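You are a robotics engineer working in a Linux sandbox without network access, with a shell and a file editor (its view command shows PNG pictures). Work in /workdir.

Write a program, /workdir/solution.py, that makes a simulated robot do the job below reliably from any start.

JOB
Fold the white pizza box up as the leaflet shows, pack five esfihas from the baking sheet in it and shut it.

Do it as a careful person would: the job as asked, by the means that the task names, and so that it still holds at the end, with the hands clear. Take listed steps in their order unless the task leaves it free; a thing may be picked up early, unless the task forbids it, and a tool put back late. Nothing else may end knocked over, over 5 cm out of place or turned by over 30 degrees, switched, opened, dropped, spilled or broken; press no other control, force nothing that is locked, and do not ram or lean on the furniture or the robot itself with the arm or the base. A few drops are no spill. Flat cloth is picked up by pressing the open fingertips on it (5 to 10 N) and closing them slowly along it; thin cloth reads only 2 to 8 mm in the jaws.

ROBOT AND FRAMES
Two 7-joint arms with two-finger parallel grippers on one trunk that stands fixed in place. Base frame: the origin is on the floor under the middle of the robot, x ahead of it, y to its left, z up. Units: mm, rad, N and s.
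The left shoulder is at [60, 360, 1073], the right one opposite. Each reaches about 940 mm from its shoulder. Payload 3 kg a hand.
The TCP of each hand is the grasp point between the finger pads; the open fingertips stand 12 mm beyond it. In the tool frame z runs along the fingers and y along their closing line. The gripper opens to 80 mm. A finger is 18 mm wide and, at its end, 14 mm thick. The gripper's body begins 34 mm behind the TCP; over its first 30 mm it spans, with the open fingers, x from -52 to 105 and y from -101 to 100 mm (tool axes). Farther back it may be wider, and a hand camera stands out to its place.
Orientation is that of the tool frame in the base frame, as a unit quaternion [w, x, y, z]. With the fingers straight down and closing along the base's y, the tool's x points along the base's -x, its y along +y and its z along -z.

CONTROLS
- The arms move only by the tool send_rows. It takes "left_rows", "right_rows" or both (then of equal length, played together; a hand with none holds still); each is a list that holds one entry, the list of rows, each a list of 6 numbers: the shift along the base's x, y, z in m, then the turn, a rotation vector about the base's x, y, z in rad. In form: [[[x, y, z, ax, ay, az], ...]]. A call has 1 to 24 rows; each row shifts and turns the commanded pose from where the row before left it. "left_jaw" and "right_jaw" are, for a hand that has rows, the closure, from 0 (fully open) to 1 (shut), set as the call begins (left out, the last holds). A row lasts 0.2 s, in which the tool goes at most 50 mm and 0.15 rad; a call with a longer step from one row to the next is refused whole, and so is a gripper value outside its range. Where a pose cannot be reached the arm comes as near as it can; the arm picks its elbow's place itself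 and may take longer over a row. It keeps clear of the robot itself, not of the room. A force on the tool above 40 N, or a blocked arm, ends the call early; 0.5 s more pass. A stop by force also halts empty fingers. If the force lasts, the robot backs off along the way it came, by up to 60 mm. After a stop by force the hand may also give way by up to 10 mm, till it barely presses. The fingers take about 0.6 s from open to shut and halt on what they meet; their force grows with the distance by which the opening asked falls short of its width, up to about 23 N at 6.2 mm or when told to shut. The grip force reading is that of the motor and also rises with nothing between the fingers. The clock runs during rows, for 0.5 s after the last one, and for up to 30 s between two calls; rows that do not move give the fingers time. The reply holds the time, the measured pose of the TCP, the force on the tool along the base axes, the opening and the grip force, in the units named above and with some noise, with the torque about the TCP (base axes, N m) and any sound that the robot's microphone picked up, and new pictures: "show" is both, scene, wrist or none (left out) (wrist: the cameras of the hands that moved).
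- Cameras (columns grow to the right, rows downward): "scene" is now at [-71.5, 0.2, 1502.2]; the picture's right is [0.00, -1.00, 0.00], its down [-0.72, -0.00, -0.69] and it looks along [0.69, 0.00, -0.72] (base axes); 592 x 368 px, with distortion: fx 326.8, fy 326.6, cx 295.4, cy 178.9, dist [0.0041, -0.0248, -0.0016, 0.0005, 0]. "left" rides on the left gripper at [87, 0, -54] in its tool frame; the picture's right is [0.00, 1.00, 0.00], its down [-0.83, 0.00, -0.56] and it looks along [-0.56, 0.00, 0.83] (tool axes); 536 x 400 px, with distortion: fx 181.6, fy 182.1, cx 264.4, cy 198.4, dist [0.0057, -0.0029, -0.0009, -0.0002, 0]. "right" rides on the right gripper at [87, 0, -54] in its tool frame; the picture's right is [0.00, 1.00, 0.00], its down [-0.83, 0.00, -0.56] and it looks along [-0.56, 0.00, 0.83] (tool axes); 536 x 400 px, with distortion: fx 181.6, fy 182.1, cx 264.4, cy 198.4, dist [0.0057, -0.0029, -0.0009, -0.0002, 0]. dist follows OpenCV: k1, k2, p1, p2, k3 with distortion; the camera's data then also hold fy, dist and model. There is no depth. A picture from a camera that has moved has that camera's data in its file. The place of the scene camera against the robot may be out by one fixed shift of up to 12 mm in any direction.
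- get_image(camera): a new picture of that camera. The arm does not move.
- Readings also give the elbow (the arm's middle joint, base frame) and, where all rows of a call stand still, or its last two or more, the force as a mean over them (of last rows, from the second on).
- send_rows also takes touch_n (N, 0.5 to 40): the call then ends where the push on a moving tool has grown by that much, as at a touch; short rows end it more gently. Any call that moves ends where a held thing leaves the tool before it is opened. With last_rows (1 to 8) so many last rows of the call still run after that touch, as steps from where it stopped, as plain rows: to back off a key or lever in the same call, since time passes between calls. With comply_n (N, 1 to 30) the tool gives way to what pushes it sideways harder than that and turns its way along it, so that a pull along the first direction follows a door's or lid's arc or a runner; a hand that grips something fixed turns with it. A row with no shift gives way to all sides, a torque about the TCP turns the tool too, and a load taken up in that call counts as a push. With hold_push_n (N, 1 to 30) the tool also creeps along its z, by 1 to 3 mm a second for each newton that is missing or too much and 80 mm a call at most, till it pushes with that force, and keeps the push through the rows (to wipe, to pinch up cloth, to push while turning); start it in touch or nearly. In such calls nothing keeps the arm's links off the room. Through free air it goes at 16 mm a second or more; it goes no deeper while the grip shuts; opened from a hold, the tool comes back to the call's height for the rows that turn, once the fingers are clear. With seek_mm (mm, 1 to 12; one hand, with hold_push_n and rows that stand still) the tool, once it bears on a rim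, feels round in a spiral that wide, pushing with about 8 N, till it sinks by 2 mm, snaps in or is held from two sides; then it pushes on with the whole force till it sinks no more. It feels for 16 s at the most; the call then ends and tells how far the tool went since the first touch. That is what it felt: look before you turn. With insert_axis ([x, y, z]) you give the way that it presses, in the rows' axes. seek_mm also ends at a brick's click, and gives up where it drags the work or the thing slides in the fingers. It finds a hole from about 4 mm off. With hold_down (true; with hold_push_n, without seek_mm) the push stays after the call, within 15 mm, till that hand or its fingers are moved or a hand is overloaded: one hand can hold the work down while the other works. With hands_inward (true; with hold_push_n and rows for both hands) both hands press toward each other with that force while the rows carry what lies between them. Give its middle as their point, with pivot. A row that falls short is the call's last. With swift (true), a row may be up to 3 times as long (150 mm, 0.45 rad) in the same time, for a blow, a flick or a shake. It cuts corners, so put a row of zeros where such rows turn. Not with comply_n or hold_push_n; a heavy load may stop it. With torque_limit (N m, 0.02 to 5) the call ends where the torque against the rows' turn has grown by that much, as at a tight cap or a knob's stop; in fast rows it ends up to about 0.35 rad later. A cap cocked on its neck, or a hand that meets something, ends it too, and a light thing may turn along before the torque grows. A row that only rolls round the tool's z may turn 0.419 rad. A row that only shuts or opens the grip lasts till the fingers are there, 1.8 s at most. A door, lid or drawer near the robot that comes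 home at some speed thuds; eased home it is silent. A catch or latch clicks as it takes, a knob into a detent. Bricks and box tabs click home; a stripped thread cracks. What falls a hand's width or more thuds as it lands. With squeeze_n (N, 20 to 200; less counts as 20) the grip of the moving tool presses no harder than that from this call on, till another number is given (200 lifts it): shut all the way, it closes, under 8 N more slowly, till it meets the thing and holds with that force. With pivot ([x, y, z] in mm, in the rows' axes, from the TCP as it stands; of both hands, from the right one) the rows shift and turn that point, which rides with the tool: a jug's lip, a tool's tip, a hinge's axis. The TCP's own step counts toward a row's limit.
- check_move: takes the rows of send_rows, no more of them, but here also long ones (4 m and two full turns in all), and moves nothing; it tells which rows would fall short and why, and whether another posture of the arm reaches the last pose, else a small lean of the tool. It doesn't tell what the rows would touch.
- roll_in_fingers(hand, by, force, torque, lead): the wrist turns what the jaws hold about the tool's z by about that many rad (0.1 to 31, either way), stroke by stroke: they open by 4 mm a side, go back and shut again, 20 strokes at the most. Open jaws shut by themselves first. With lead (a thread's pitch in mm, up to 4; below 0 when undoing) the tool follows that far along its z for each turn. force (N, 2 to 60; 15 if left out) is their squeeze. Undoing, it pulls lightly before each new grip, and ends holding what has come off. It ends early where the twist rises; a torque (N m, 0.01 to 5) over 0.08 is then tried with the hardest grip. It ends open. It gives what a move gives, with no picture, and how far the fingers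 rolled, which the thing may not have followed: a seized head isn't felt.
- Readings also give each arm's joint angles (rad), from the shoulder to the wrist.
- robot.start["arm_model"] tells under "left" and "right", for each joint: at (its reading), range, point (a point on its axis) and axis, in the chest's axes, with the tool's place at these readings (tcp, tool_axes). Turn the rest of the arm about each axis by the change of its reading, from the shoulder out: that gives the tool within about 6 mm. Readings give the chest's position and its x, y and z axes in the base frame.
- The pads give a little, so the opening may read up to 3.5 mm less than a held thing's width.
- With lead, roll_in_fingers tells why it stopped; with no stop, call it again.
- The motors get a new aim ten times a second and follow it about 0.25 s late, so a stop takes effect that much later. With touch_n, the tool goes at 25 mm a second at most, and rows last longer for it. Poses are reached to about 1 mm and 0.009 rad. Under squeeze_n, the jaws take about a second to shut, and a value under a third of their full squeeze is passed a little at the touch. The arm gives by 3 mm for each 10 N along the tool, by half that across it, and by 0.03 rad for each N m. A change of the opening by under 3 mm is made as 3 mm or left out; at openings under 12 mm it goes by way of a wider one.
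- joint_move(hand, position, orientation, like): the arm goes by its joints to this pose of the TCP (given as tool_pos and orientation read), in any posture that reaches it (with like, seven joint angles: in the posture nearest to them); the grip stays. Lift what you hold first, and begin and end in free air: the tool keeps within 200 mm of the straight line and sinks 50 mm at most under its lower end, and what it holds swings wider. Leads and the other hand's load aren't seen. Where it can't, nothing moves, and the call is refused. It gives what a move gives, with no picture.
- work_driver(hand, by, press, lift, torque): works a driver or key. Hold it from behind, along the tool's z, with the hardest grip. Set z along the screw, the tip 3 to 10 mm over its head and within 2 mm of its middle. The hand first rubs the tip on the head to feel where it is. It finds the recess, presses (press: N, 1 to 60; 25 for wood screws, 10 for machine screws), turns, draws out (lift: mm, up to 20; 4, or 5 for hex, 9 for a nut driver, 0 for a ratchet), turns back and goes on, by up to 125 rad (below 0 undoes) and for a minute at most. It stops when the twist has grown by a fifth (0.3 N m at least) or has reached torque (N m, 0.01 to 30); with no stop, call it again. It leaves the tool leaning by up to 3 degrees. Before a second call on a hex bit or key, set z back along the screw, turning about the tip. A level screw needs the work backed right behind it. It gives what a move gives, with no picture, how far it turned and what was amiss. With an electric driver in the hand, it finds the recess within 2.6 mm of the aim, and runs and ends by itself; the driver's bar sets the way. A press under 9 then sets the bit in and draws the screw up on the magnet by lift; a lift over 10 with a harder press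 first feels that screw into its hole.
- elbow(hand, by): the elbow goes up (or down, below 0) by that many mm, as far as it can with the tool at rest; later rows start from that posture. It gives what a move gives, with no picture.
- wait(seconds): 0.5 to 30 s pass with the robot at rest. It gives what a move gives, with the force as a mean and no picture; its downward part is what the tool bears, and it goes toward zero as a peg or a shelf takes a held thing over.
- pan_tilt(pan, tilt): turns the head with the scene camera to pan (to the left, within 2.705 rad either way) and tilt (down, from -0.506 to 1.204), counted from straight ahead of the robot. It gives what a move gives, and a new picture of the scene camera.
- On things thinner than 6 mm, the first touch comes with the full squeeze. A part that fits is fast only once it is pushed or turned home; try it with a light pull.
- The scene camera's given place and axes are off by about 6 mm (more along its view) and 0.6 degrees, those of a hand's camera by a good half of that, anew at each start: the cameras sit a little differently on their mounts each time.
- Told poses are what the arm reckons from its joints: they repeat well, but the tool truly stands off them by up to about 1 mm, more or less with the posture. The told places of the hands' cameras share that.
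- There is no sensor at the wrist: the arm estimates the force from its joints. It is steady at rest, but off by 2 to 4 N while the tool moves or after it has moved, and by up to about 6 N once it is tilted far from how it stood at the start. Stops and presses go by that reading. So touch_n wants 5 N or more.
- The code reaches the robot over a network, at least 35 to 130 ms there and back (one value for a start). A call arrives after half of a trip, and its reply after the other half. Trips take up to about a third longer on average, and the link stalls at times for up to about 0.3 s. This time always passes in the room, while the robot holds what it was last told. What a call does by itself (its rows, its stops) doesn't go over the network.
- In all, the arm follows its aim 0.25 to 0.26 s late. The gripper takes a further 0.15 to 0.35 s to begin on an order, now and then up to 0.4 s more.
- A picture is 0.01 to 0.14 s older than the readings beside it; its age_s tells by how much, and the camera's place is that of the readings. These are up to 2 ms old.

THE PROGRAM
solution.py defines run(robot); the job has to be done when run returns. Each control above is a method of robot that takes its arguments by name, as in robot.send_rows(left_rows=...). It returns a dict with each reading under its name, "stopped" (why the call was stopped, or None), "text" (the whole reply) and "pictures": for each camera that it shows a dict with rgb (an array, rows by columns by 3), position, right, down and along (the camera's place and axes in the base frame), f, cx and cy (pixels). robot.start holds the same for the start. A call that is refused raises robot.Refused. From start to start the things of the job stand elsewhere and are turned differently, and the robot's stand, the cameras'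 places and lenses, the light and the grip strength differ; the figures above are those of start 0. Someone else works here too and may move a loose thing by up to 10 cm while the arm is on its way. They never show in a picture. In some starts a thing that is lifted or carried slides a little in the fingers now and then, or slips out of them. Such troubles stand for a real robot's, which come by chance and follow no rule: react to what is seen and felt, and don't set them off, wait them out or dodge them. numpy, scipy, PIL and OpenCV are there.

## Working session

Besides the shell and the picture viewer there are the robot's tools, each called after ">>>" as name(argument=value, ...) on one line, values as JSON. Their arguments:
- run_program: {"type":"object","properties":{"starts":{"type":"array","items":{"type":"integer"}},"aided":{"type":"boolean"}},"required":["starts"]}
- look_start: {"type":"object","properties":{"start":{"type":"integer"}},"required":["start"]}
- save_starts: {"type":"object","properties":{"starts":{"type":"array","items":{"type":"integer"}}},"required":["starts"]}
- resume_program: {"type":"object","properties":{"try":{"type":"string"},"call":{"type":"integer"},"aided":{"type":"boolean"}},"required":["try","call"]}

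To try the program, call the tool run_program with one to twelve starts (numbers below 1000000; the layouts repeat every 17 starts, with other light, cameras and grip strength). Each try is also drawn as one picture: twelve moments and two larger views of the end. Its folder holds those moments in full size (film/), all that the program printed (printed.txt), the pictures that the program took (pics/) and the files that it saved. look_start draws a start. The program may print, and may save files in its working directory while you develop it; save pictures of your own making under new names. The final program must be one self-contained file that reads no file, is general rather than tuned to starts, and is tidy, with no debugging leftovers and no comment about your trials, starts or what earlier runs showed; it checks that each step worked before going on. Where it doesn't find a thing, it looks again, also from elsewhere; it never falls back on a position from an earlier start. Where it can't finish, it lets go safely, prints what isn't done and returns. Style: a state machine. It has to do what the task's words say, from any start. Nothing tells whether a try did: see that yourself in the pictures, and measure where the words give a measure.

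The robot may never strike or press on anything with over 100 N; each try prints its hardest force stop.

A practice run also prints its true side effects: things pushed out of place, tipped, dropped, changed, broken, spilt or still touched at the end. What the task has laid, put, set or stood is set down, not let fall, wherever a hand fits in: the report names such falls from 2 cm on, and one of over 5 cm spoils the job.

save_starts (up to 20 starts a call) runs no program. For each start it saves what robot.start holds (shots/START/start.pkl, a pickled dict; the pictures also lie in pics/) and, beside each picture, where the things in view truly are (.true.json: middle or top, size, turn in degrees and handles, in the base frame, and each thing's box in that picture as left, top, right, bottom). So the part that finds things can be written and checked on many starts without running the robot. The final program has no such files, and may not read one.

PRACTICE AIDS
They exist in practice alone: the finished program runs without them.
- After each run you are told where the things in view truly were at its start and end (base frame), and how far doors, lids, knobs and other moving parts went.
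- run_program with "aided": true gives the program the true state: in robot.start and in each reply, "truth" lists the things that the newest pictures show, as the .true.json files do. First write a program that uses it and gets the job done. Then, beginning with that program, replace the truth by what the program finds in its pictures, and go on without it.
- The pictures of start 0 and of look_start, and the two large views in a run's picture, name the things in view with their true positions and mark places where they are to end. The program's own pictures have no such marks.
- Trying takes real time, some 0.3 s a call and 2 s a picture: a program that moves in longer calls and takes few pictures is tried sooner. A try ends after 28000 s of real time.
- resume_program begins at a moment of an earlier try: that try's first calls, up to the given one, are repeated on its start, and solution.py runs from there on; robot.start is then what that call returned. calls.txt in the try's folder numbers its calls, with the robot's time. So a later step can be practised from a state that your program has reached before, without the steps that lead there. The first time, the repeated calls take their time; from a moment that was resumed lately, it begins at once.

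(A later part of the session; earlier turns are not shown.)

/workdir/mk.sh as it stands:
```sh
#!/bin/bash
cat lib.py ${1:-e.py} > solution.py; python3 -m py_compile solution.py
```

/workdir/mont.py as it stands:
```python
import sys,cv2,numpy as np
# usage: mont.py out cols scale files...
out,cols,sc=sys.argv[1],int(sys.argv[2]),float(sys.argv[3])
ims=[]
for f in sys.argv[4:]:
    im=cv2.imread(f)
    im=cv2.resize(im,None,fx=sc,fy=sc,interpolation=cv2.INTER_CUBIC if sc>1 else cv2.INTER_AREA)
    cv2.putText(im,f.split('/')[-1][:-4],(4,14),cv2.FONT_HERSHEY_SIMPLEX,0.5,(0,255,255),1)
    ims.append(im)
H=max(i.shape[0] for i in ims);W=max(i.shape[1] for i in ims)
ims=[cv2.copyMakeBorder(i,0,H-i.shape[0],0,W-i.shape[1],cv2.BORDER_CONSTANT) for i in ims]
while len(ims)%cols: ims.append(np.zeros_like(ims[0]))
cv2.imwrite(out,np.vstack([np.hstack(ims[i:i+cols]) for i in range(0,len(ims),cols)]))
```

View /workdir/tmp/a.png

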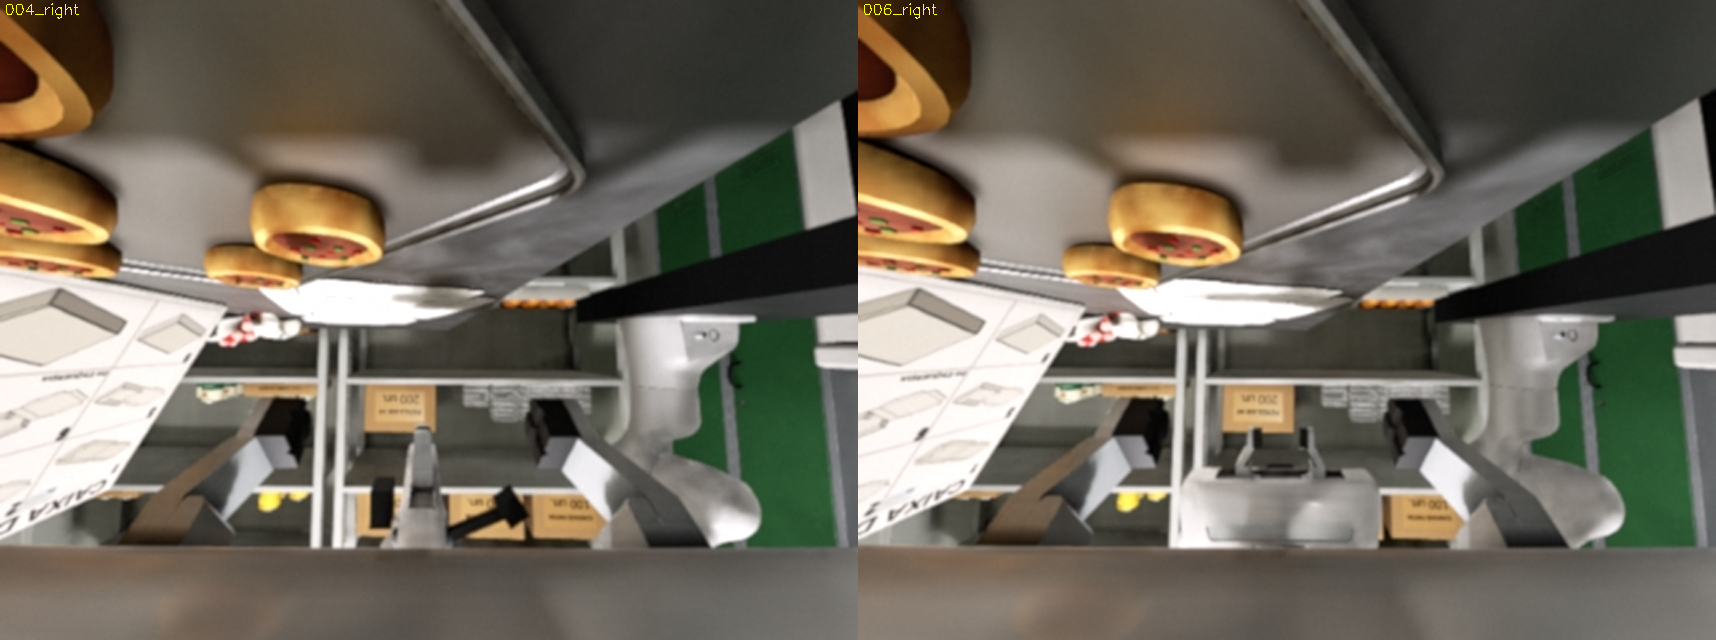

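```bash
cd /workdir; cat > lib.py <<'EOF'
import numpy as np, pickle
from scipy.spatial.transform import Rotation as Rot
np.set_printoptions(precision=1,suppress=True,linewidth=200)
def q2R(q): return Rot.from_quat([q[1],q[2],q[3],q[0]]).as_matrix()
DOWN=np.diag([-1.,1,-1])
def rv(v): return Rot.from_rotvec(v).as_matrix()
def vr(R): return Rot.from_matrix(R).as_rotvec()
def Rx(d): return rv([np.radians(d),0,0])
def Ry(d): return rv([0,np.radians(d),0])
def Rz(d): return rv([0,0,np.radians(d)])
A=lambda *v: np.array(v,float)
sind=lambda a: np.sin(np.radians(a))
cosd=lambda a: np.cos(np.radians(a))
SHORTN={'left side':'LS','right side':'RS','left front ear':'LFE','right front ear':'RFE','left back ear':'LBE','right back ear':'RBE','front wall':'FW','wall top':'WT','inner wall':'IW','back wall':'BW','lid':'LID','left lid wing':'LW','right lid wing':'RW'}
class Bot:
    def __init__(s,robot):
        s.robot=robot; s.r={}; s.T={}; s.fresh=set(); s.note(robot.start)
        if 'left_tool_pos' not in s.r: s.note(robot.wait(seconds=0.5))
        s.cmd={h:s.pose(h) for h in('left','right')}
    def note(s,r):
        s.r={**s.r,**r}
        tr=r.get('truth')
        if tr:
            s.fresh=set()
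            for t in tr:
                k=t['name'].replace('white pizza box','').strip() or 'box'
                s.T[k]=t; s.fresh.add(k)
        return r
    def pose(s,h): return np.array(s.r[h+'_tool_pos']),q2R(s.r[h+'_orientation'])
    def F(s,h): return np.array(s.r[h+'_ft_force'])
    def sync(s,h): s.cmd[h]=s.pose(h)
    def angles(s): return ' '.join(f"{SHORTN.get(k,k)}={t['now']:.0f}" for k,t in s.T.items() if 'now' in t and k in s.fresh and abs(t['now'])>0.5)+(" box %d %d %d y%d t%d"%(*s.T['box']['centre'],s.T['box']['yaw'],s.T['box']['tilt']) if 'box' in s.fresh else '')
    def rows(s,h,way,step,turn):
        p0,R0=s.cmd[h]; out=[]
        for p,R in way:
            d=np.array(p)-p0; w=vr(R@R0.T)
            n=int(max(1,np.ceil(max(np.linalg.norm(d)/step,np.linalg.norm(w)/turn))))
            out+=[list(d/n/1000)+list(w/n)]*n; p0,R0=np.array(p),R
        return out
    def path(s,h,way,jaw=None,step=45,turn=0.14,**kw):
        rows=s.rows(h,way,step,turn)
        for i in range(0,len(rows),24):
            a={h+'_rows':[rows[i:i+24]]}
            if jaw is not None: a[h+'_jaw']=jaw
            s.note(s.robot.send_rows(**a,**kw))
            if s.r['stopped']:
                if 'touch_n' not in kw: print('  STOP',h,s.r['stopped'][:120])
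                s.sync(h); return s.r
        s.cmd[h]=(np.array(way[-1][0]),way[-1][1])
        e=s.pose(h)[0]-way[-1][0]
        if np.linalg.norm(e)>6 and 'hold_push_n' not in kw:
            print('  SHORT',h,e,s.r['text'].split('time_s')[0][:200]); s.sync(h)
        return s.r
    def go(s,h,p,R,**kw): return s.path(h,[(p,R)],**kw)
    def still(s,h,n,jaw=None,**kw):
        a={h+'_rows':[[[0]*6]*n]}
        if jaw is not None: a[h+'_jaw']=jaw
        return s.note(s.robot.send_rows(**a,**kw))
    def pic(s,c): return s.note(s.robot.get_image(camera=c))['pictures'][c]
    def frame(s):
        t=s.T['box']; c=A(t['centre'][0],t['centre'][1],740); yaw=t['yaw']
        s.c,s.B=c,Rz(yaw)
    def W(s,*p): return s.c+s.B@A(*p)
    def tip(s,p,R,off=(0,0,12)):
        "TCP pose (base) that puts tool point off at box point p with box-frame orientation R"
        Rw=s.B@R; return s.W(*p)-Rw@A(*off),Rw
    def log(s,tag,h):
        p,R=s.pose(h)
        if hasattr(s,'B'): print(f"{tag} {h[0]} tip={s.B.T@(p+12*R[:,2]-s.c)} F={s.B.T@s.F(h)} g={s.r[h+'_finger_gap']:.0f} |",s.angles())
        else: print(f"{tag} {h[0]} p={p} F={s.F(h)} |",s.angles())
EOF
cat > e.py <<'EOF'
def run(robot):
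    b=Bot(robot); b.frame()
    # finger close-ups with the left camera
    b.go('right',A(560,-20,960),DOWN,jaw=0.5)
    b.go('left',A(560,170,930),Rz(-90)@Ry(-50)@DOWN,jaw=0); 
    b.go('left',A(560,70,925),Rz(-90)@Ry(-50)@DOWN,jaw=0); b.pic('left')
    b.go('right',A(560,-20,960),Rz(90)@DOWN,jaw=0.5); b.pic('left')
    b.go('left',A(560,300,950),DOWN)
    b.go('right',A(520,-100,950),DOWN,jaw=1)
    # right holds the base, leaning toward its shoulder
    Rr=Rz(60)@Ry(-30)@DOWN
    b.go('right',*b.tip((10,-60,60),Rr)); b.log('r above','right')
    b.go('right',*b.tip((10,-60,0),Rr),touch_n=6,step=5); b.log('r touch','right')
    p,R=b.cmd['right']; b.go('right',p-A(0,0,4),R); b.log('r press','right')
    b.pic('scene')
    # left: pad against the left side's edge
    Rl=Rz(90)@DOWN   # tool y along -x of box
    off=(0,40,12)
    b.go('left',*b.tip((-145,80,60),Rl,off),jaw=0); b.log('l above','left')
EOF
./mk.sh
```

```text
(no output)
```

>>> run_program(starts=[0], aided=true)

```text
start 0: the program ran to its end; ended at 25 s after 13 calls; force stops 0; side effects: esfiha box is still touched; picture: runs/005_start0/film.png
truly, at the start (base frame, mm): white pizza box middle [637.0, 195.0, 741.0], turned -17.0 degrees; esfiha middle [691.0, -175.0, 753.0], turned -85.0 degrees; white pizza box inside top [638.0, 197.0, 743.0], turned -17.0 degrees; esfiha middle [749.0, -117.0, 753.0], turned 135.0 degrees; esfiha middle [662.0, -85.0, 753.0], turned -155.0 degrees; esfiha middle [601.0, -145.0, 753.0], turned -15.0 degrees; esfiha middle [632.0, -233.0, 753.0], turned 55.0 degrees; white pizza box left side middle [525.0, 230.0, 741.0], turned to 0.0 degrees (shut 90.0, open 0.0); white pizza box back wall middle [674.0, 312.0, 741.0], turned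 to -0.0 degrees (shut 90.0, open 0.0); white pizza box left back ear middle [562.0, 346.0, 741.0], turned to 0.0 degrees (shut 90.0, open 0.0); baking sheet middle [661.0, -145.0, 745.0], turned 135.0 degrees; white pizza box right side middle [749.0, 160.0, 741.0], turned to 0.0 degrees (shut 90.0, open 0.0); white pizza box front wall middle [601.0, 78.0, 741.0], turned to -0.0 degrees (shut 90.0, open 0.0); white pizza box right back ear middle [785.0, 276.0, 741.0], turned to 0.0 degrees (shut 90.0, open 0.0); white pizza box left front ear middle [489.0, 112.0, 741.0], turned to 0.0 degrees (shut 90.0, open 0.0); white pizza box lid middle [709.0, 423.0, 741.0], turned to 0.0 degrees (shut 90.0, open 0.0)
truly, at the end (base frame, mm): white pizza box middle [638.0, 196.0, 741.0], turned -17.0 degrees; esfiha middle [691.0, -175.0, 753.0], turned -85.0 degrees; white pizza box inside top [638.0, 197.0, 743.0], turned -17.0 degrees; esfiha middle [749.0, -117.0, 753.0], turned 135.0 degrees; esfiha middle [662.0, -85.0, 753.0], turned -155.0 degrees; esfiha middle [601.0, -145.0, 753.0], turned -15.0 degrees; esfiha middle [632.0, -233.0, 753.0], turned 55.0 degrees; white pizza box front wall middle [601.0, 79.0, 741.0], turned to 0.0 degrees (shut 90.0, open 0.0); white pizza box wall top middle [594.0, 56.0, 742.0], turned to -0.0 degrees (shut 90.0, open 0.0); white pizza box left back ear middle [563.0, 347.0, 741.0], turned to 0.0 degrees (shut 90.0, open 0.0); white pizza box inner wall middle [587.0, 34.0, 742.0], turned to -0.0 degrees (shut 90.0, open 0.0); white pizza box left side middle [526.0, 231.0, 741.0], turned to 0.0 degrees (shut 90.0, open 0.0); white pizza box right front ear middle [712.0, 42.0, 742.0], turned to 0.0 degrees (shut 90.0, open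 0.0); white pizza box right side middle [750.0, 161.0, 741.0], turned to 0.0 degrees (shut 90.0, open 0.0); white pizza box back wall middle [674.0, 312.0, 741.0], turned to 0.0 degrees (shut 90.0, open 0.0); white pizza box left front ear middle [489.0, 112.0, 742.0], turned to 0.0 degrees (shut 90.0, open 0.0)
truly, parts that move: white pizza box left side turns from 90 (shut) to 0 (open) degrees: 0 at the start, 0 to 0 on the way, 0 at the end; white pizza box back wall turns from 90 (shut) to 0 (open) degrees: -0 at the start, -0 to -0 on the way, 0 at the end; white pizza box left back ear turns from 90 (shut) to 0 (open) degrees: 0 at the start, 0 to 0 on the way, 0 at the end; white pizza box right side turns from 90 (shut) to 0 (open) degrees: 0 at the start, 0 to 0 on the way, 0 at the end; white pizza box front wall turns from 90 (shut) to 0 (open) degrees: -0 at the start, -0 to -0 on the way, 0 at the end; white pizza box right back ear turns from 90 (shut) to 0 (open) degrees: 0 at the start, 0 to 0 on the way, 0 at the end; white pizza box left front ear turns from 90 (shut) to 0 (open) degrees: 0 at the start, 0 to 0 on the way, 0 at the end; white pizza box lid turns from 90 (shut) to 0 (open) degrees: 0 at the start, 0 to 0 on the way, 0 at the end
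r above r tip=[ 10.6 -60.5  60.5] F=[-2.1  1.1 -0.2] g=0 |  box 637 195 741 y-17 t0
r touch r tip=[ 10.4 -60.2   6.7] F=[-2.7  1.4  0.8] g=0 |  box 638 196 741 y-17 t0
r press r tip=[ 11.  -60.2   6.6] F=[-3.7 -1.   6.6] g=0 |  box 638 196 741 y-17 t0
l above l tip=[-105.1   80.5   60.5] F=[-1.4  0.9  1. ] g=80 |  box 638 196 741 y-17 t0
```

```bash
cd /workdir; cat runs/005_start0/calls.txt | tail -2; python3 mont.py tmp/a.png 2 1.5 $(ls runs/005_start0/pics/*_left.png | tail -2) runs/005_start0/film/11*
```

```text
12 22.5 s get_image
13 25.2 s send_rows
```

View /workdir/tmp/a.png

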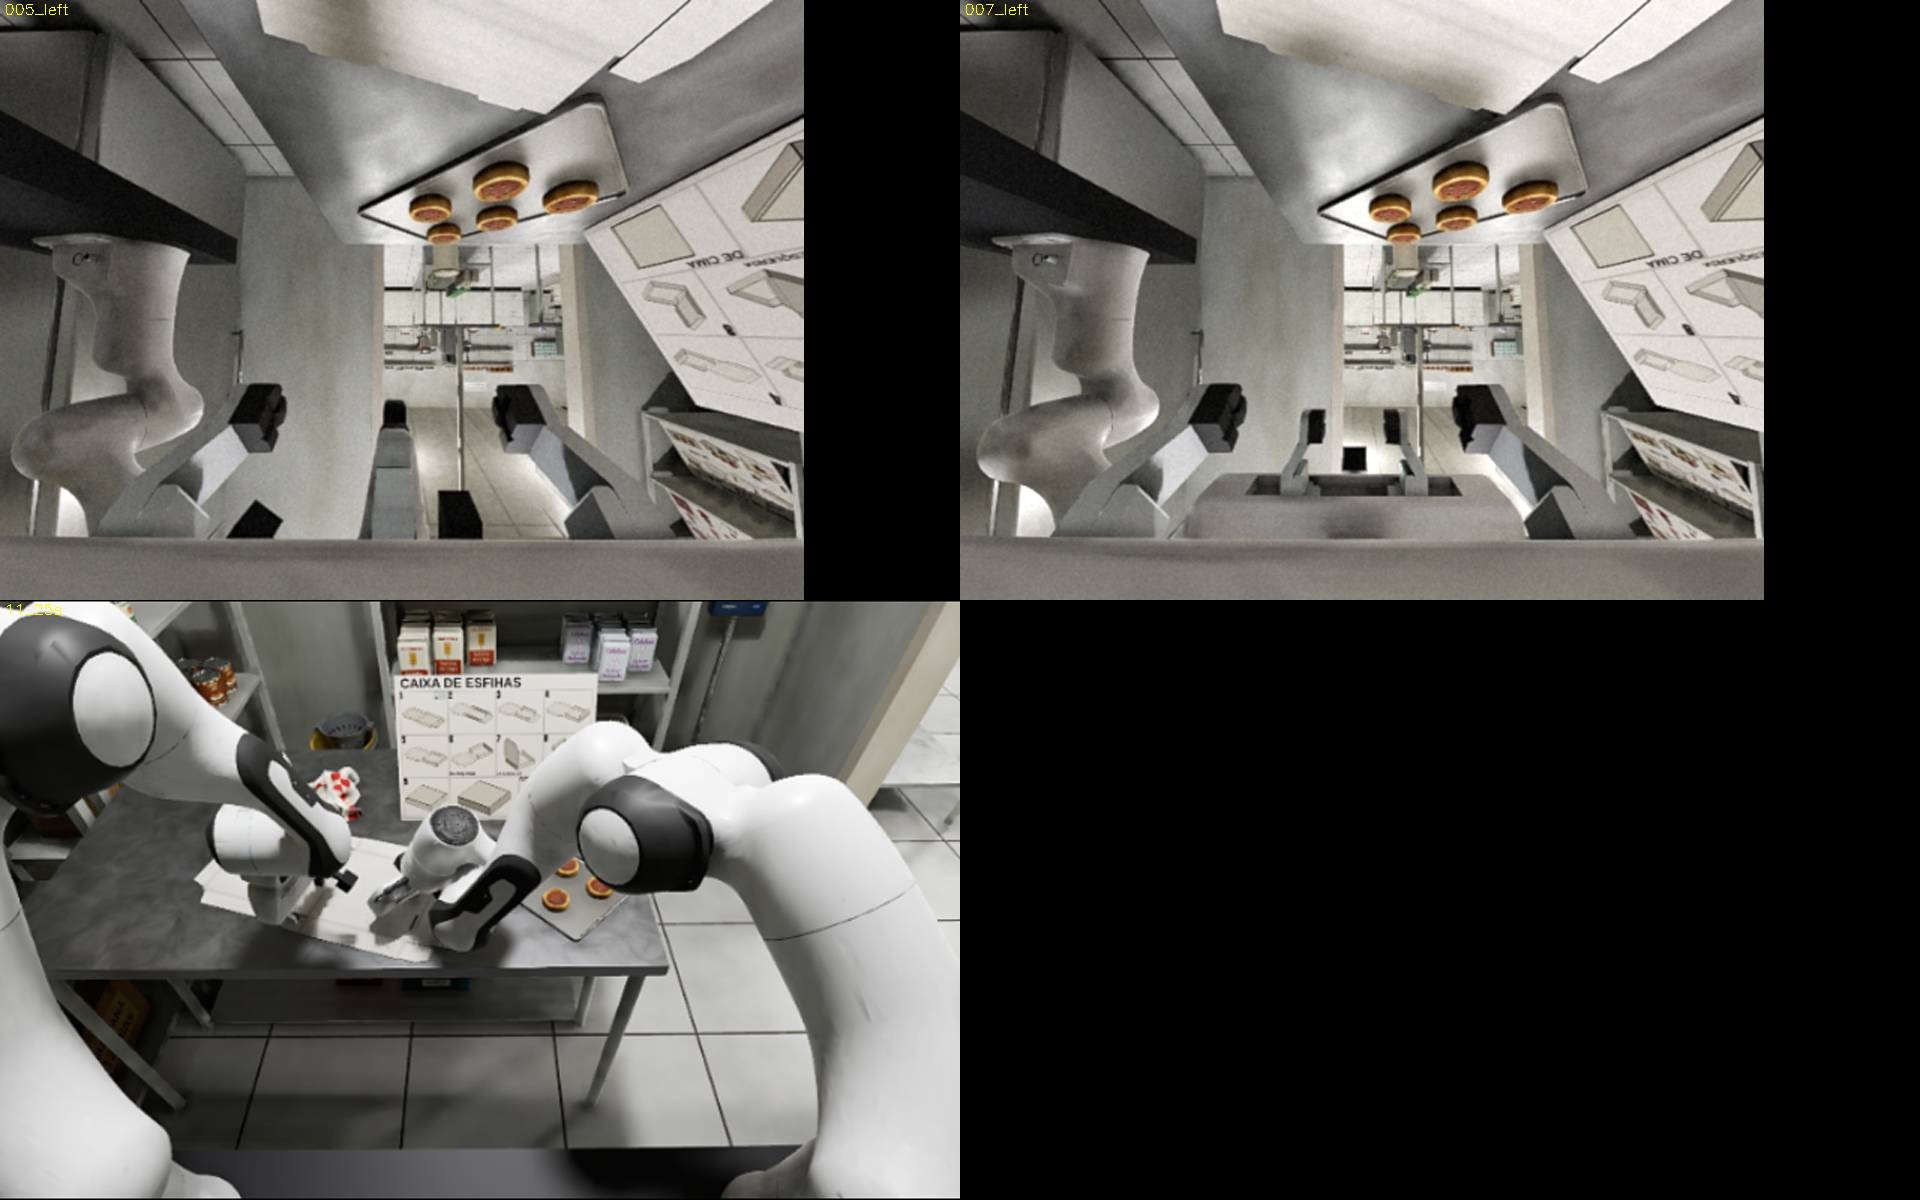

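```bash
cd /workdir; cat > e.py <<'EOF'
def run(robot):
    b=Bot(robot); b.c=A(637.6,195.6,740); b.B=Rz(-17.3)
    b.cmd['right']=(b.pose('right')[0]-A(0,0,3),b.pose('right')[1])
    p,R=b.cmd['right']; b.go('right',p-A(0,0,3),R); b.log('r press','right')
    Rl=Rz(90)@DOWN
    off=(0,0,12)
    y=60
    b.go('left',*b.tip((-160,y,30),Rl,off),jaw=1); b.log('l above','left')
    b.go('left',*b.tip((-160,y,-3),Rl,off),touch_n=5,step=5); b.log('l touch','left')
    z0=(b.B.T@(b.pose('left')[0]-b.c))[2]-12
    b.go('left',*b.tip((-160,y,z0+.3),Rl,off)); b.log('l up','left')
    b.go('left',*b.tip((-140,y,z0+.3),Rl,off),touch_n=5,step=2); b.log('l edge','left')
    x0=(b.B.T@(b.pose('left')[0]-b.c))[0]
    for dx,z in((1,0.3),(1.5,2),(2,5),(3.5,10),(8,14),(15,16),(25,18),(35,20),(44,22)):
        b.go('left',*b.tip((x0+dx,y,z0+z),Rl,off),step=3); b.log(f'{dx},{z}','left')
    for dx in (44,55,65,75,85):
        b.go('left',*b.tip((x0+dx,y,z0+22),Rl,off),step=5); b.log(f'{dx}','left')
        b.go('left',*b.tip((x0,y,z0+22),Rl,off),step=10); b.log(f'   back','left')
    b.note(robot.wait(seconds=10)); b.log('wait','left')
    b.note(robot.wait(seconds=30)); b.log('wait','left')
EOF
./mk.sh
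```

```text
(no output)
```

>>> resume_program(try="005_start0", call=13, aided=true)

```text
start 0: the program ran to its end; ended at 111 s after 26 calls; force stops 0; side effects: esfiha box is still touched; picture: runs/006_start0/film.png
truly, at the start (base frame, mm): white pizza box middle [637.0, 195.0, 741.0], turned -17.0 degrees; esfiha middle [691.0, -175.0, 753.0], turned -85.0 degrees; white pizza box inside top [638.0, 197.0, 743.0], turned -17.0 degrees; esfiha middle [749.0, -117.0, 753.0], turned 135.0 degrees; esfiha middle [662.0, -85.0, 753.0], turned -155.0 degrees; esfiha middle [601.0, -145.0, 753.0], turned -15.0 degrees; esfiha middle [632.0, -233.0, 753.0], turned 55.0 degrees; white pizza box left side middle [525.0, 230.0, 741.0], turned to 0.0 degrees (shut 90.0, open 0.0); white pizza box back wall middle [674.0, 312.0, 741.0], turned to -0.0 degrees (shut 90.0, open 0.0); white pizza box left back ear middle [562.0, 346.0, 741.0], turned to 0.0 degrees (shut 90.0, open 0.0); baking sheet middle [661.0, -145.0, 745.0], turned 135.0 degrees; white pizza box right side middle [749.0, 160.0, 741.0], turned to 0.0 degrees (shut 90.0, open 0.0); white pizza box front wall middle [601.0, 78.0, 741.0], turned to -0.0 degrees (shut 90.0, open 0.0); white pizza box right back ear middle [785.0, 276.0, 741.0], turned to 0.0 degrees (shut 90.0, open 0.0); white pizza box left front ear middle [489.0, 112.0, 741.0], turned to 0.0 degrees (shut 90.0, open 0.0); white pizza box lid middle [709.0, 423.0, 741.0], turned to 0.0 degrees (shut 90.0, open 0.0)
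truly, at the end (base frame, mm): white pizza box middle [643.0, 194.0, 741.0], turned -18.0 degrees; esfiha middle [691.0, -177.0, 753.0], turned -86.0 degrees; white pizza box inside top [644.0, 196.0, 743.0], turned -18.0 degrees; esfiha middle [750.0, -120.0, 753.0], turned 134.0 degrees; esfiha middle [664.0, -87.0, 753.0], turned -156.0 degrees; esfiha middle [602.0, -147.0, 753.0], turned -16.0 degrees; esfiha middle [632.0, -234.0, 753.0], turned 54.0 degrees; white pizza box front wall middle [605.0, 78.0, 741.0], turned to -0.0 degrees (shut 90.0, open 0.0); white pizza box left side middle [532.0, 231.0, 742.0], turned to 0.0 degrees (shut 90.0, open 0.0); white pizza box wall top middle [598.0, 56.0, 741.0], turned to 0.0 degrees (shut 90.0, open 0.0); white pizza box left back ear middle [570.0, 346.0, 742.0], turned to 0.0 degrees (shut 90.0, open 0.0); white pizza box inner wall middle [591.0, 33.0, 742.0], turned to -0.0 degrees (shut 90.0, open 0.0); white pizza box right front ear middle [716.0, 40.0, 742.0], turned to 0.0 degrees (shut 90.0, open 0.0); white pizza box right side middle [755.0, 158.0, 742.0], turned to 0.0 degrees (shut 90.0, open 0.0); white pizza box left front ear middle [494.0, 113.0, 742.0], turned to 0.0 degrees (shut 90.0, open 0.0); white pizza box back wall middle [681.0, 311.0, 741.0], turned to 0.0 degrees (shut 90.0, open 0.0)
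truly, parts that move: white pizza box left side turns from 90 (shut) to 0 (open) degrees: 0 at the start, 0 to 0 on the way, 0 at the end; white pizza box back wall turns from 90 (shut) to 0 (open) degrees: -0 at the start, -0 to -0 on the way, 0 at the end; white pizza box left back ear turns from 90 (shut) to 0 (open) degrees: 0 at the start, 0 to 0 on the way, 0 at the end; white pizza box right side turns from 90 (shut) to 0 (open) degrees: 0 at the start, 0 to 0 on the way, 0 at the end; white pizza box front wall turns from 90 (shut) to 0 (open) degrees: -0 at the start, -0 to 0.1 on the way, -0 at the end; white pizza box right back ear turns from 90 (shut) to 0 (open) degrees: 0 at the start, 0 to 0 on the way, 0 at the end; white pizza box left front ear turns from 90 (shut) to 0 (open) degrees: 0 at the start, 0 to 0 on the way, 0 at the end; white pizza box lid turns from 90 (shut) to 0 (open) degrees: 0 at the start, 0 to 0 on the way, 0 at the end
r press r tip=[ 10.8 -60.4   6.4] F=[-5.   0.2 11. ] g=0 |  box 638 196 741 y-17 t0
l above l tip=[-160.4   60.1   29.7] F=[-0.4  1.4  1. ] g=0 |  box 638 196 741 y-17 t0
l touch l tip=[-160.3   59.9    0.4] F=[0.2 1.6 2. ] g=0 |  box 638 196 741 y-17 t0
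l up l tip=[-159.2   59.6    0.6] F=[ 0.1  0.8 -0.4] g=0 |  box 638 196 741 y-17 t0
l edge l tip=[-147.3   60.3    0.8] F=[-0.6  0.7  0.6] g=0 |  box 642 194 741 y-18 t0
1,0.3 l tip=[-146.3   60.5    0.4] F=[-0.8  0.4  1. ] g=0 |  box 642 194 741 y-18 t0
1.5,2 l tip=[-146.4   59.7    2.4] F=[-0.3  0.7  0.7] g=0 |  box 642 194 741 y-18 t0
2,5 l tip=[-144.9   60.3    4.8] F=[-0.9  2.1  0.5] g=0 |  box 642 194 741 y-18 t0
3.5,10 l tip=[-144.    60.2   10.1] F=[-1.2  1.2  0.7] g=0 |  box 642 194 741 y-18 t0
8,14 l tip=[-139.    60.8   14.1] F=[-0.8  1.8 -0.4] g=0 |  box 642 194 741 y-18 t0
15,16 l tip=[-133.    60.4   16.3] F=[-0.5 -0.5  0.3] g=0 |  box 642 194 741 y-18 t0
25,18 l tip=[-122.6   60.2   18.5] F=[-1.4  2.4  1.1] g=0 |  box 642 194 741 y-18 t0
35,20 l tip=[-112.7   60.7   20.1] F=[-1.5  2.4  1.1] g=0 |  box 643 194 741 y-18 t0
44,22 l tip=[-103.8   60.8   21.6] F=[-1.   1.5  0.2] g=0 |  box 643 194 741 y-18 t0
44 l tip=[-103.7   60.9   21.8] F=[-0.8  1.2  0.3] g=0 |  box 643 194 741 y-18 t0
   back l tip=[-147.7   60.4   22.4] F=[-1.5  1.5  0.2] g=0 |  box 643 194 741 y-18 t0
55 l tip=[-92.4  60.5  22.6] F=[-3.   2.6  2.8] g=0 |  box 643 195 742 y-18 t0
   back l tip=[-147.    59.9   21.8] F=[-0.9  0.5 -0.4] g=0 |  box 643 195 741 y-18 t0
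65 l tip=[-82.9  59.4  22.4] F=[-3.1  4.   4.3] g=0 |  box 643 194 741 y-18 t0
   back l tip=[-148.5   59.2   22.4] F=[-0.4  0.2 -0.9] g=0 |  box 643 195 741 y-18 t0
75 l tip=[-72.7  59.5  22.4] F=[-1.5  3.6  1.9] g=0 |  box 643 194 741 y-18 t0
   back l tip=[-147.6   59.1   22.2] F=[0.1 1.7 0.5] g=0 |  box 643 195 741 y-18 t0
85 l tip=[-62.9  59.   22. ] F=[-0.6  0.2  1.4] g=0 |  box 643 195 741 y-18 t0
   back l tip=[-147.4   58.8   22.5] F=[ 0.1  3.  -1.1] g=0 |  box 643 194 741 y-18 t0
wait l tip=[-147.4   58.9   22.4] F=[ 0.2  2.9 -1.3] g=0 |  box 643 194 741 y-18 t0
wait l tip=[-147.4   58.9   22.4] F=[ 0.3  3.  -1.1] g=0 |  box 643 194 741 y-18 t0
```

```bash
cd /workdir; cat > e.py <<'EOF'
def run(robot):
    b=Bot(robot); b.c=A(637.6,195.6,740); b.B=Rz(-17.3)
    b.cmd['right']=(b.pose('right')[0]-A(0,0,3),b.pose('right')[1])
    p,R=b.cmd['right']; b.go('right',p-A(0,0,8),R); b.log('r press','right')
    Rl=Ry(-5)@Rz(90)@DOWN
    off=(0,40,12)
    y=80
    b.go('left',*b.tip((-145,y,30),Rl,off),jaw=0); b.log('l above','left')
    b.go('left',*b.tip((-145,y,-3),Rl,off),touch_n=5,step=5); b.log('l touch','left')
    p,R=b.pose('left'); z0=(b.B.T@(p+R@A(*off)-b.c))[2]; print(z0)
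    b.go('left',*b.tip((-145,y,z0+.2),Rl,off)); b.log('l up','left')
    x0=-137.5
    for dx,z in((-1,0.2),(0,0.2),(1,0.2),(2,0.2),(2.5,1),(3,2),(3.5,3),(4,5),(5,8),(8,14),(15,16),(25,18),(35,20),(44,22)):
        b.go('left',*b.tip((x0+dx,y,z0+z),Rl,off),step=3); b.log(f'{dx},{z}','left')
    for dx in (44,55,65):
        b.go('left',*b.tip((x0+dx,y,z0+22),Rl,off),step=5); b.log(f'{dx}','left')
        b.go('left',*b.tip((x0,y,z0+22),Rl,off),step=10); b.log(f'   back','left')
    b.note(robot.wait(seconds=10)); b.log('wait','left')
    b.note(robot.wait(seconds=30)); b.log('wait','left')
EOF
./mk.sh
```

```text
(no output)
```

>>> resume_program(try="005_start0", call=13, aided=true)

```text
start 0: the program ran to its end; ended at 100 s after 26 calls; force stops 0; side effects: esfiha box is still touched; picture: runs/007_start0/film.png
truly, at the start (base frame, mm): white pizza box middle [637.0, 195.0, 741.0], turned -17.0 degrees; esfiha middle [691.0, -175.0, 753.0], turned -85.0 degrees; white pizza box inside top [638.0, 197.0, 743.0], turned -17.0 degrees; esfiha middle [749.0, -117.0, 753.0], turned 135.0 degrees; esfiha middle [662.0, -85.0, 753.0], turned -155.0 degrees; esfiha middle [601.0, -145.0, 753.0], turned -15.0 degrees; esfiha middle [632.0, -233.0, 753.0], turned 55.0 degrees; white pizza box left side middle [525.0, 230.0, 741.0], turned to 0.0 degrees (shut 90.0, open 0.0); white pizza box back wall middle [674.0, 312.0, 741.0], turned to -0.0 degrees (shut 90.0, open 0.0); white pizza box left back ear middle [562.0, 346.0, 741.0], turned to 0.0 degrees (shut 90.0, open 0.0); baking sheet middle [661.0, -145.0, 745.0], turned 135.0 degrees; white pizza box right side middle [749.0, 160.0, 741.0], turned to 0.0 degrees (shut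 90.0, open 0.0); white pizza box front wall middle [601.0, 78.0, 741.0], turned to -0.0 degrees (shut 90.0, open 0.0); white pizza box right back ear middle [785.0, 276.0, 741.0], turned to 0.0 degrees (shut 90.0, open 0.0); white pizza box left front ear middle [489.0, 112.0, 741.0], turned to 0.0 degrees (shut 90.0, open 0.0); white pizza box lid middle [709.0, 423.0, 741.0], turned to 0.0 degrees (shut 90.0, open 0.0)
truly, at the end (base frame, mm): white pizza box middle [639.0, 196.0, 741.0], turned -18.0 degrees; esfiha middle [691.0, -175.0, 753.0], turned -85.0 degrees; white pizza box inside top [640.0, 198.0, 743.0], turned -18.0 degrees; esfiha middle [601.0, -145.0, 753.0], turned -15.0 degrees; esfiha middle [632.0, -233.0, 753.0], turned 55.0 degrees; white pizza box front wall middle [602.0, 80.0, 741.0], turned to 0.0 degrees (shut 90.0, open 0.0); white pizza box left back ear middle [566.0, 348.0, 742.0], turned to 0.0 degrees (shut 90.0, open 0.0); white pizza box wall top middle [594.0, 57.0, 742.0], turned to -0.0 degrees (shut 90.0, open 0.0); white pizza box left side middle [528.0, 232.0, 741.0], turned to 0.0 degrees (shut 90.0, open 0.0); white pizza box inner wall middle [587.0, 35.0, 742.0], turned to -0.0 degrees (shut 90.0, open 0.0); white pizza box back wall middle [677.0, 313.0, 741.0], turned to 0.0 degrees (shut 90.0, open 0.0); white pizza box right front ear middle [712.0, 43.0, 742.0], turned to 0.0 degrees (shut 90.0, open 0.0); white pizza box right side middle [751.0, 160.0, 742.0], turned to 0.0 degrees (shut 90.0, open 0.0); white pizza box left front ear middle [490.0, 115.0, 742.0], turned to 0.0 degrees (shut 90.0, open 0.0); white pizza box left lid wing middle [611.0, 460.0, 742.0], turned to 0.0 degrees (shut 90.0, open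 0.0); white pizza box lid middle [713.0, 424.0, 741.0], turned to -0.0 degrees (shut 90.0, open 0.0)
truly, parts that move: white pizza box left side turns from 90 (shut) to 0 (open) degrees: 0 at the start, 0 to 0 on the way, 0 at the end; white pizza box back wall turns from 90 (shut) to 0 (open) degrees: -0 at the start, -0 to -0 on the way, 0 at the end; white pizza box left back ear turns from 90 (shut) to 0 (open) degrees: 0 at the start, 0 to 0 on the way, 0 at the end; white pizza box right side turns from 90 (shut) to 0 (open) degrees: 0 at the start, 0 to 0 on the way, 0 at the end; white pizza box front wall turns from 90 (shut) to 0 (open) degrees: -0 at the start, -0 to -0 on the way, 0 at the end; white pizza box right back ear turns from 90 (shut) to 0 (open) degrees: 0 at the start, 0 to 0 on the way, 0 at the end; white pizza box left front ear turns from 90 (shut) to 0 (open) degrees: 0 at the start, 0 to 0 on the way, 0 at the end; white pizza box lid turns from 90 (shut) to 0 (open) degrees: 0 at the start, 0 to 0 on the way, -0 at the end
  SHORT right [ 0.2  0.3 10.8] 
r press r tip=[ 10.8 -60.4   6.4] F=[-7.  -1.3 18.9] g=0 |  box 638 196 741 y-17 t0
l above l tip=[-105.2   79.6   33.7] F=[-0.2  0.4  0.9] g=80 |  box 638 196 741 y-17 t0
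l touch l tip=[-104.8   80.     5. ] F=[-2.   1.5  2.2] g=80 |  box 638 196 741 y-17 t0
1.559615775309794
l up l tip=[-104.8   79.9    5.1] F=[-1.4  1.   1.7] g=80 |  box 638 196 741 y-17 t0
-1,0.2 l tip=[-99.   79.9   5. ] F=[-1.3  0.8  2.2] g=80 |  box 638 196 741 y-17 t0
0,0.2 l tip=[-98.4  80.2   5.1] F=[-1.9  1.3  1. ] g=80 |  box 638 196 741 y-17 t0
1,0.2 l tip=[-97.3  80.3   5.1] F=[-1.9  0.9  1.3] g=80 |  box 638 196 741 y-17 t0
2,0.2 l tip=[-96.   80.2   5.1] F=[-3.5  1.3  0.5] g=80 |  box 639 196 741 y-18 t0
2.5,1 l tip=[-95.3  80.5   5.2] F=[-2.6  0.6  0.9] g=80 |  box 639 196 741 y-18 t0
3,2 l tip=[-95.3  80.5   6.4] F=[-1.5  1.5  1.5] g=80 |  box 639 196 741 y-18 t0
3.5,3 l tip=[-94.1  80.7   7.6] F=[-1.3  2.1  0.8] g=80 |  box 639 196 741 y-18 t0
4,5 l tip=[-94.4  80.5   9.4] F=[-1.7  1.   1.2] g=80 |  box 639 196 741 y-18 t0
5,8 l tip=[-92.9  80.7  13.2] F=[-0.4  1.5  0.4] g=80 |  box 639 196 741 y-18 t0
8,14 l tip=[-89.1  80.3  18.5] F=[ 0.   1.3 -0.6] g=80 |  box 639 196 741 y-18 t0
15,16 l tip=[-83.1  80.6  20.7] F=[-0.9  1.7  1.1] g=80 |  box 639 196 741 y-18 t0
25,18 l tip=[-73.   81.   22.9] F=[-2.1  1.6  0.5] g=80 |  box 639 196 741 y-18 t0
35,20 l tip=[-63.   80.5  24.3] F=[-1.2  1.   0.8] g=80 |  box 639 196 741 y-18 t0
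44,22 l tip=[-54.3  81.2  26.5] F=[-1.   0.5  0.9] g=80 |  box 639 196 741 y-18 t0
44 l tip=[-54.   80.3  26.6] F=[-0.3  1.4  1.7] g=80 |  box 639 196 741 y-18 t0
   back l tip=[-97.5  80.7  26.8] F=[0.2 1.6 1.5] g=80 |  box 639 196 741 y-18 t0
55 l tip=[-42.7  79.7  26.8] F=[-1.1  0.5  1.3] g=80 |  box 639 196 741 y-18 t0
   back l tip=[-97.3  80.3  27.4] F=[-0.7  0.4  1.7] g=80 |  box 639 196 741 y-18 t0
65 l tip=[-33.1  79.4  26.5] F=[-1.9  0.4  0.5] g=80 |  box 639 196 741 y-18 t0
   back l tip=[-98.2  79.7  26.6] F=[0.3 1.3 0.2] g=80 |  box 639 196 741 y-18 t0
wait l tip=[-98.2  79.7  26.5] F=[0.2 1.4 0.1] g=80 |  box 639 196 741 y-18 t0
wait l tip=[-98.2  79.7  26.5] F=[0.2 1.2 0.2] g=80 |  box 639 196 741 y-18 t0
```

```bash
cd /workdir; cat > e.py <<'EOF'
def run(robot):
    b=Bot(robot); b.c=A(637.6,195.6,740); b.B=Rz(-17.3)
    p,R=b.cmd['right']; b.go('right',p+A(0,0,60),R); b.go('right',A(520,-200,950),R); b.sync('right')
    h='left'; y=0
    J=lambda g:1-g/80
    g=62
    # finger A (tool -y) on the base, finger B (tool +y) outside the edge
    def pose(xa,z,lean,g): return b.tip((xa,y,z),Ry(lean)@Rz(90)@DOWN,(0,-g/2,12))
    xa=-80
    b.go(h,*pose(xa,30,-2.3,g),jaw=J(g)); b.log('above',h)
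    b.go(h,*pose(xa,-3,-2.3,g),touch_n=5,step=5); b.log('touch',h)
    p,R=b.pose(h); z0=(b.B.T@(p+R@A(0,-g/2,12)-b.c))[2]; print(z0)
    b.go(h,*pose(xa,z0-4,-2.3,g)); b.log('press',h)
    for g,lean in((58,-2.3),(54,-2.3),(54,0),(54,3),(54,6),(51,9),(51,12),(48,15),(40,15),(30,15),(20,15),(12,15)):
        xa=-80 if g>=58 else max(-83.5-(54-g)/2,-90)
        b.go(h,*pose(xa,z0-4+14*sind(max(lean,0)),lean,g),jaw=J(g),step=3,turn=0.03); b.log(f'{g},{lean}',h)
    b.still(h,3,jaw=0); b.log('open',h)
    b.note(robot.wait(seconds=10)); b.log('wait','left')
EOF
sed -i 's/if np.linalg.norm(e)>6 and/if np.linalg.norm(e)>15 and/' lib.py; ./mk.sh
```

```text
(no output)
```

>>> resume_program(try="005_start0", call=13, aided=true)

```text
start 0: the program ran to its end; ended at 63 s after 19 calls; force stops 1, the hardest at 40 N; side effects: esfiha box is still touched; picture: runs/008_start0/film.png
truly, at the start (base frame, mm): white pizza box middle [637.0, 195.0, 741.0], turned -17.0 degrees; esfiha middle [691.0, -175.0, 753.0], turned -85.0 degrees; white pizza box inside top [638.0, 197.0, 743.0], turned -17.0 degrees; esfiha middle [749.0, -117.0, 753.0], turned 135.0 degrees; esfiha middle [662.0, -85.0, 753.0], turned -155.0 degrees; esfiha middle [601.0, -145.0, 753.0], turned -15.0 degrees; esfiha middle [632.0, -233.0, 753.0], turned 55.0 degrees; white pizza box left side middle [525.0, 230.0, 741.0], turned to 0.0 degrees (shut 90.0, open 0.0); white pizza box back wall middle [674.0, 312.0, 741.0], turned to -0.0 degrees (shut 90.0, open 0.0); white pizza box left back ear middle [562.0, 346.0, 741.0], turned to 0.0 degrees (shut 90.0, open 0.0); baking sheet middle [661.0, -145.0, 745.0], turned 135.0 degrees; white pizza box right side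 middle [749.0, 160.0, 741.0], turned to 0.0 degrees (shut 90.0, open 0.0); white pizza box front wall middle [601.0, 78.0, 741.0], turned to -0.0 degrees (shut 90.0, open 0.0); white pizza box right back ear middle [785.0, 276.0, 741.0], turned to 0.0 degrees (shut 90.0, open 0.0); white pizza box left front ear middle [489.0, 112.0, 741.0], turned to 0.0 degrees (shut 90.0, open 0.0); white pizza box lid middle [709.0, 423.0, 741.0], turned to 0.0 degrees (shut 90.0, open 0.0)
truly, at the end (base frame, mm): white pizza box middle [653.0, 191.0, 741.0], turned -19.0 degrees; esfiha middle [693.0, -181.0, 753.0], turned -88.0 degrees; white pizza box inside top [654.0, 193.0, 743.0], turned -19.0 degrees; esfiha middle [754.0, -126.0, 753.0], turned 132.0 degrees; esfiha middle [669.0, -90.0, 753.0], turned -158.0 degrees; esfiha middle [605.0, -148.0, 753.0], turned -18.0 degrees; esfiha middle [633.0, -237.0, 753.0], turned 52.0 degrees; white pizza box left side middle [542.0, 229.0, 742.0], turned to 1.3 degrees (shut 90.0, open 0.0); white pizza box left front ear middle [502.0, 112.0, 742.0], turned to 0.0 degrees (shut 90.0, open 0.0); white pizza box left back ear middle [582.0, 344.0, 742.0], turned to 0.2 degrees (shut 90.0, open 0.0); white pizza box front wall middle [613.0, 75.0, 742.0], turned to 0.4 degrees (shut 90.0, open 0.0); white pizza box back wall middle [693.0, 307.0, 741.0], turned to 0.0 degrees (shut 90.0, open 0.0); white pizza box wall top middle [605.0, 53.0, 742.0], turned to 0.3 degrees (shut 90.0, open 0.0); white pizza box inner wall middle [598.0, 31.0, 742.0], turned to 0.2 degrees (shut 90.0, open 0.0); white pizza box right side middle [764.0, 153.0, 742.0], turned to 0.2 degrees (shut 90.0, open 0.0); white pizza box left lid wing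 middle [630.0, 455.0, 742.0], turned to 0.1 degrees (shut 90.0, open 0.0)
truly, parts that move: white pizza box left side turns from 90 (shut) to 0 (open) degrees: 0 at the start, 0 to 1.6 on the way, 1.3 at the end; white pizza box back wall turns from 90 (shut) to 0 (open) degrees: -0 at the start, -0 to -0 on the way, 0 at the end; white pizza box left back ear turns from 90 (shut) to 0 (open) degrees: 0 at the start, 0 to 0.2 on the way, 0.2 at the end; white pizza box right side turns from 90 (shut) to 0 (open) degrees: 0 at the start, 0 to 0.2 on the way, 0.2 at the end; white pizza box front wall turns from 90 (shut) to 0 (open) degrees: -0 at the start, -0 to 0.4 on the way, 0.4 at the end; white pizza box right back ear turns from 90 (shut) to 0 (open) degrees: 0 at the start, 0 to 0.1 on the way, 0.1 at the end; white pizza box left front ear turns from 90 (shut) to 0 (open) degrees: 0 at the start, 0 to 0 on the way, 0 at the end; white pizza box lid turns from 90 (shut) to 0 (open) degrees: 0 at the start, 0 to 0 on the way, 0 at the end
above l tip=[-111.4   -0.3   28.3] F=[-0.5  0.5  0.7] g=62 |  box 638 196 742 y-17 t0
touch l tip=[-111.     0.2    2. ] F=[-2.3  1.6  1.3] g=62 |  box 638 196 741 y-17 t0
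3.2624641432869335
press l tip=[-110.8    0.2    1.9] F=[-5.8  3.4  9.9] g=62 |  box 638 196 741 y-17 t0
58,-2.3 l tip=[-109.7   -0.3    2.2] F=[-4.2  2.1 11.7] g=58 |  box 637 195 741 y-17 t0
54,-2.3 l tip=[-109.6   -0.3    2.2] F=[-1.   2.6 12.1] g=55 |  box 638 195 741 y-17 t0
54,0 l tip=[-109.4   -0.5    2.6] F=[-3.   1.3  9.4] g=55 | LS=2 box 638 195 741 y-17 t0
54,3 l tip=[-108.8   -0.5    4.3] F=[-0.8  2.4  7.2] g=54 | LS=1 box 638 195 741 y-17 t0
54,6 l tip=[-109.    -0.5    6.2] F=[1.9 1.5 6.1] g=54 | LS=1 box 638 195 741 y-17 t0
51,9 l tip=[-107.9   -0.7    8.4] F=[1.3 0.7 5.7] g=51 | LS=1 box 637 195 741 y-18 t0
51,12 l tip=[-107.8   -0.5   10.3] F=[1.  1.2 5.5] g=51 | LS=1 box 637 196 741 y-18 t0
48,15 l tip=[-107.4   -0.2   11.9] F=[0.3 0.3 7.2] g=48 | LS=1 box 635 196 741 y-18 t0
40,15 l tip=[-107.5   -0.2   10.9] F=[0.5 2.4 8.5] g=39 | LS=1 box 633 197 741 y-18 t0
30,15 l tip=[-103.8   -0.3    9.5] F=[-3.5  1.9  9.8] g=29 | LS=1 box 632 197 741 y-18 t0
20,15 l tip=[-99.7  -0.4   8.5] F=[-5.5  0.9 12. ] g=19 | LS=1 box 632 197 741 y-18 t0
12,15 l tip=[-95.3  -0.3   7.2] F=[-4.3  1.2 10.5] g=11 | LS=1 box 633 197 741 y-18 t0
open l tip=[-93.9  -0.2  14.5] F=[-0.4  0.7  2.1] g=70 | LS=1 box 653 191 741 y-19 t0
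wait l tip=[-93.9  -0.1  14.5] F=[0.1 0.8 1.6] g=70 | LS=1 box 653 191 741 y-19 t0
```

```bash
cd /workdir; cat > e.py <<'EOF'
def run(robot):
    b=Bot(robot); b.c=A(637.6,195.6,740); b.B=Rz(-17.3)
    p,R=b.cmd['right']; b.go('right',p+A(0,0,60),R); b.go('right',A(520,-200,950),R); b.sync('right')
    h='left'; y=0
    J=lambda g:1-g/80
    def pose(xa,z,lean,g): return b.tip((xa,y,z),Ry(lean)@Rz(90)@DOWN,(0,-g/2,12))
    for depth,g2,lean2,turn in ((10,62,12,0.1),(10,56,12,0.1),(6,50,15,0.15)):
        g=72; xa=-68
        b.frame()
        b.go(h,*pose(xa,30,-3,g),jaw=J(g))
        b.go(h,*pose(xa,-3,-3,g),touch_n=5,step=5); b.log('touch',h)
        p,R=b.pose(h); z0=(b.B.T@(p+R@A(0,-g/2,12)-b.c))[2]; print(z0)
        b.go(h,*pose(xa,z0-depth,-3,g)); b.log('press',h)
        b.still(h,2,jaw=J(66)); b.log('close',h); print(b.r['left_gripper_force'],b.r['left_finger_gap'])
        xa-=3; g=66
        p0=pose(xa,z0-depth,-3,g); p1=pose(xa,z0-depth+14*sind(lean2),lean2,g)
        b.path(h,[p0,p1],jaw=J(g2),turn=turn); b.log('lift',h); print(b.r['left_gripper_force'],b.r['left_finger_gap'])
        if b.T['left side']['now']>8: break
        b.go(h,*pose(xa,30,0,g)); b.log('up',h)
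EOF
./mk.sh
```

```text
(no output)
```

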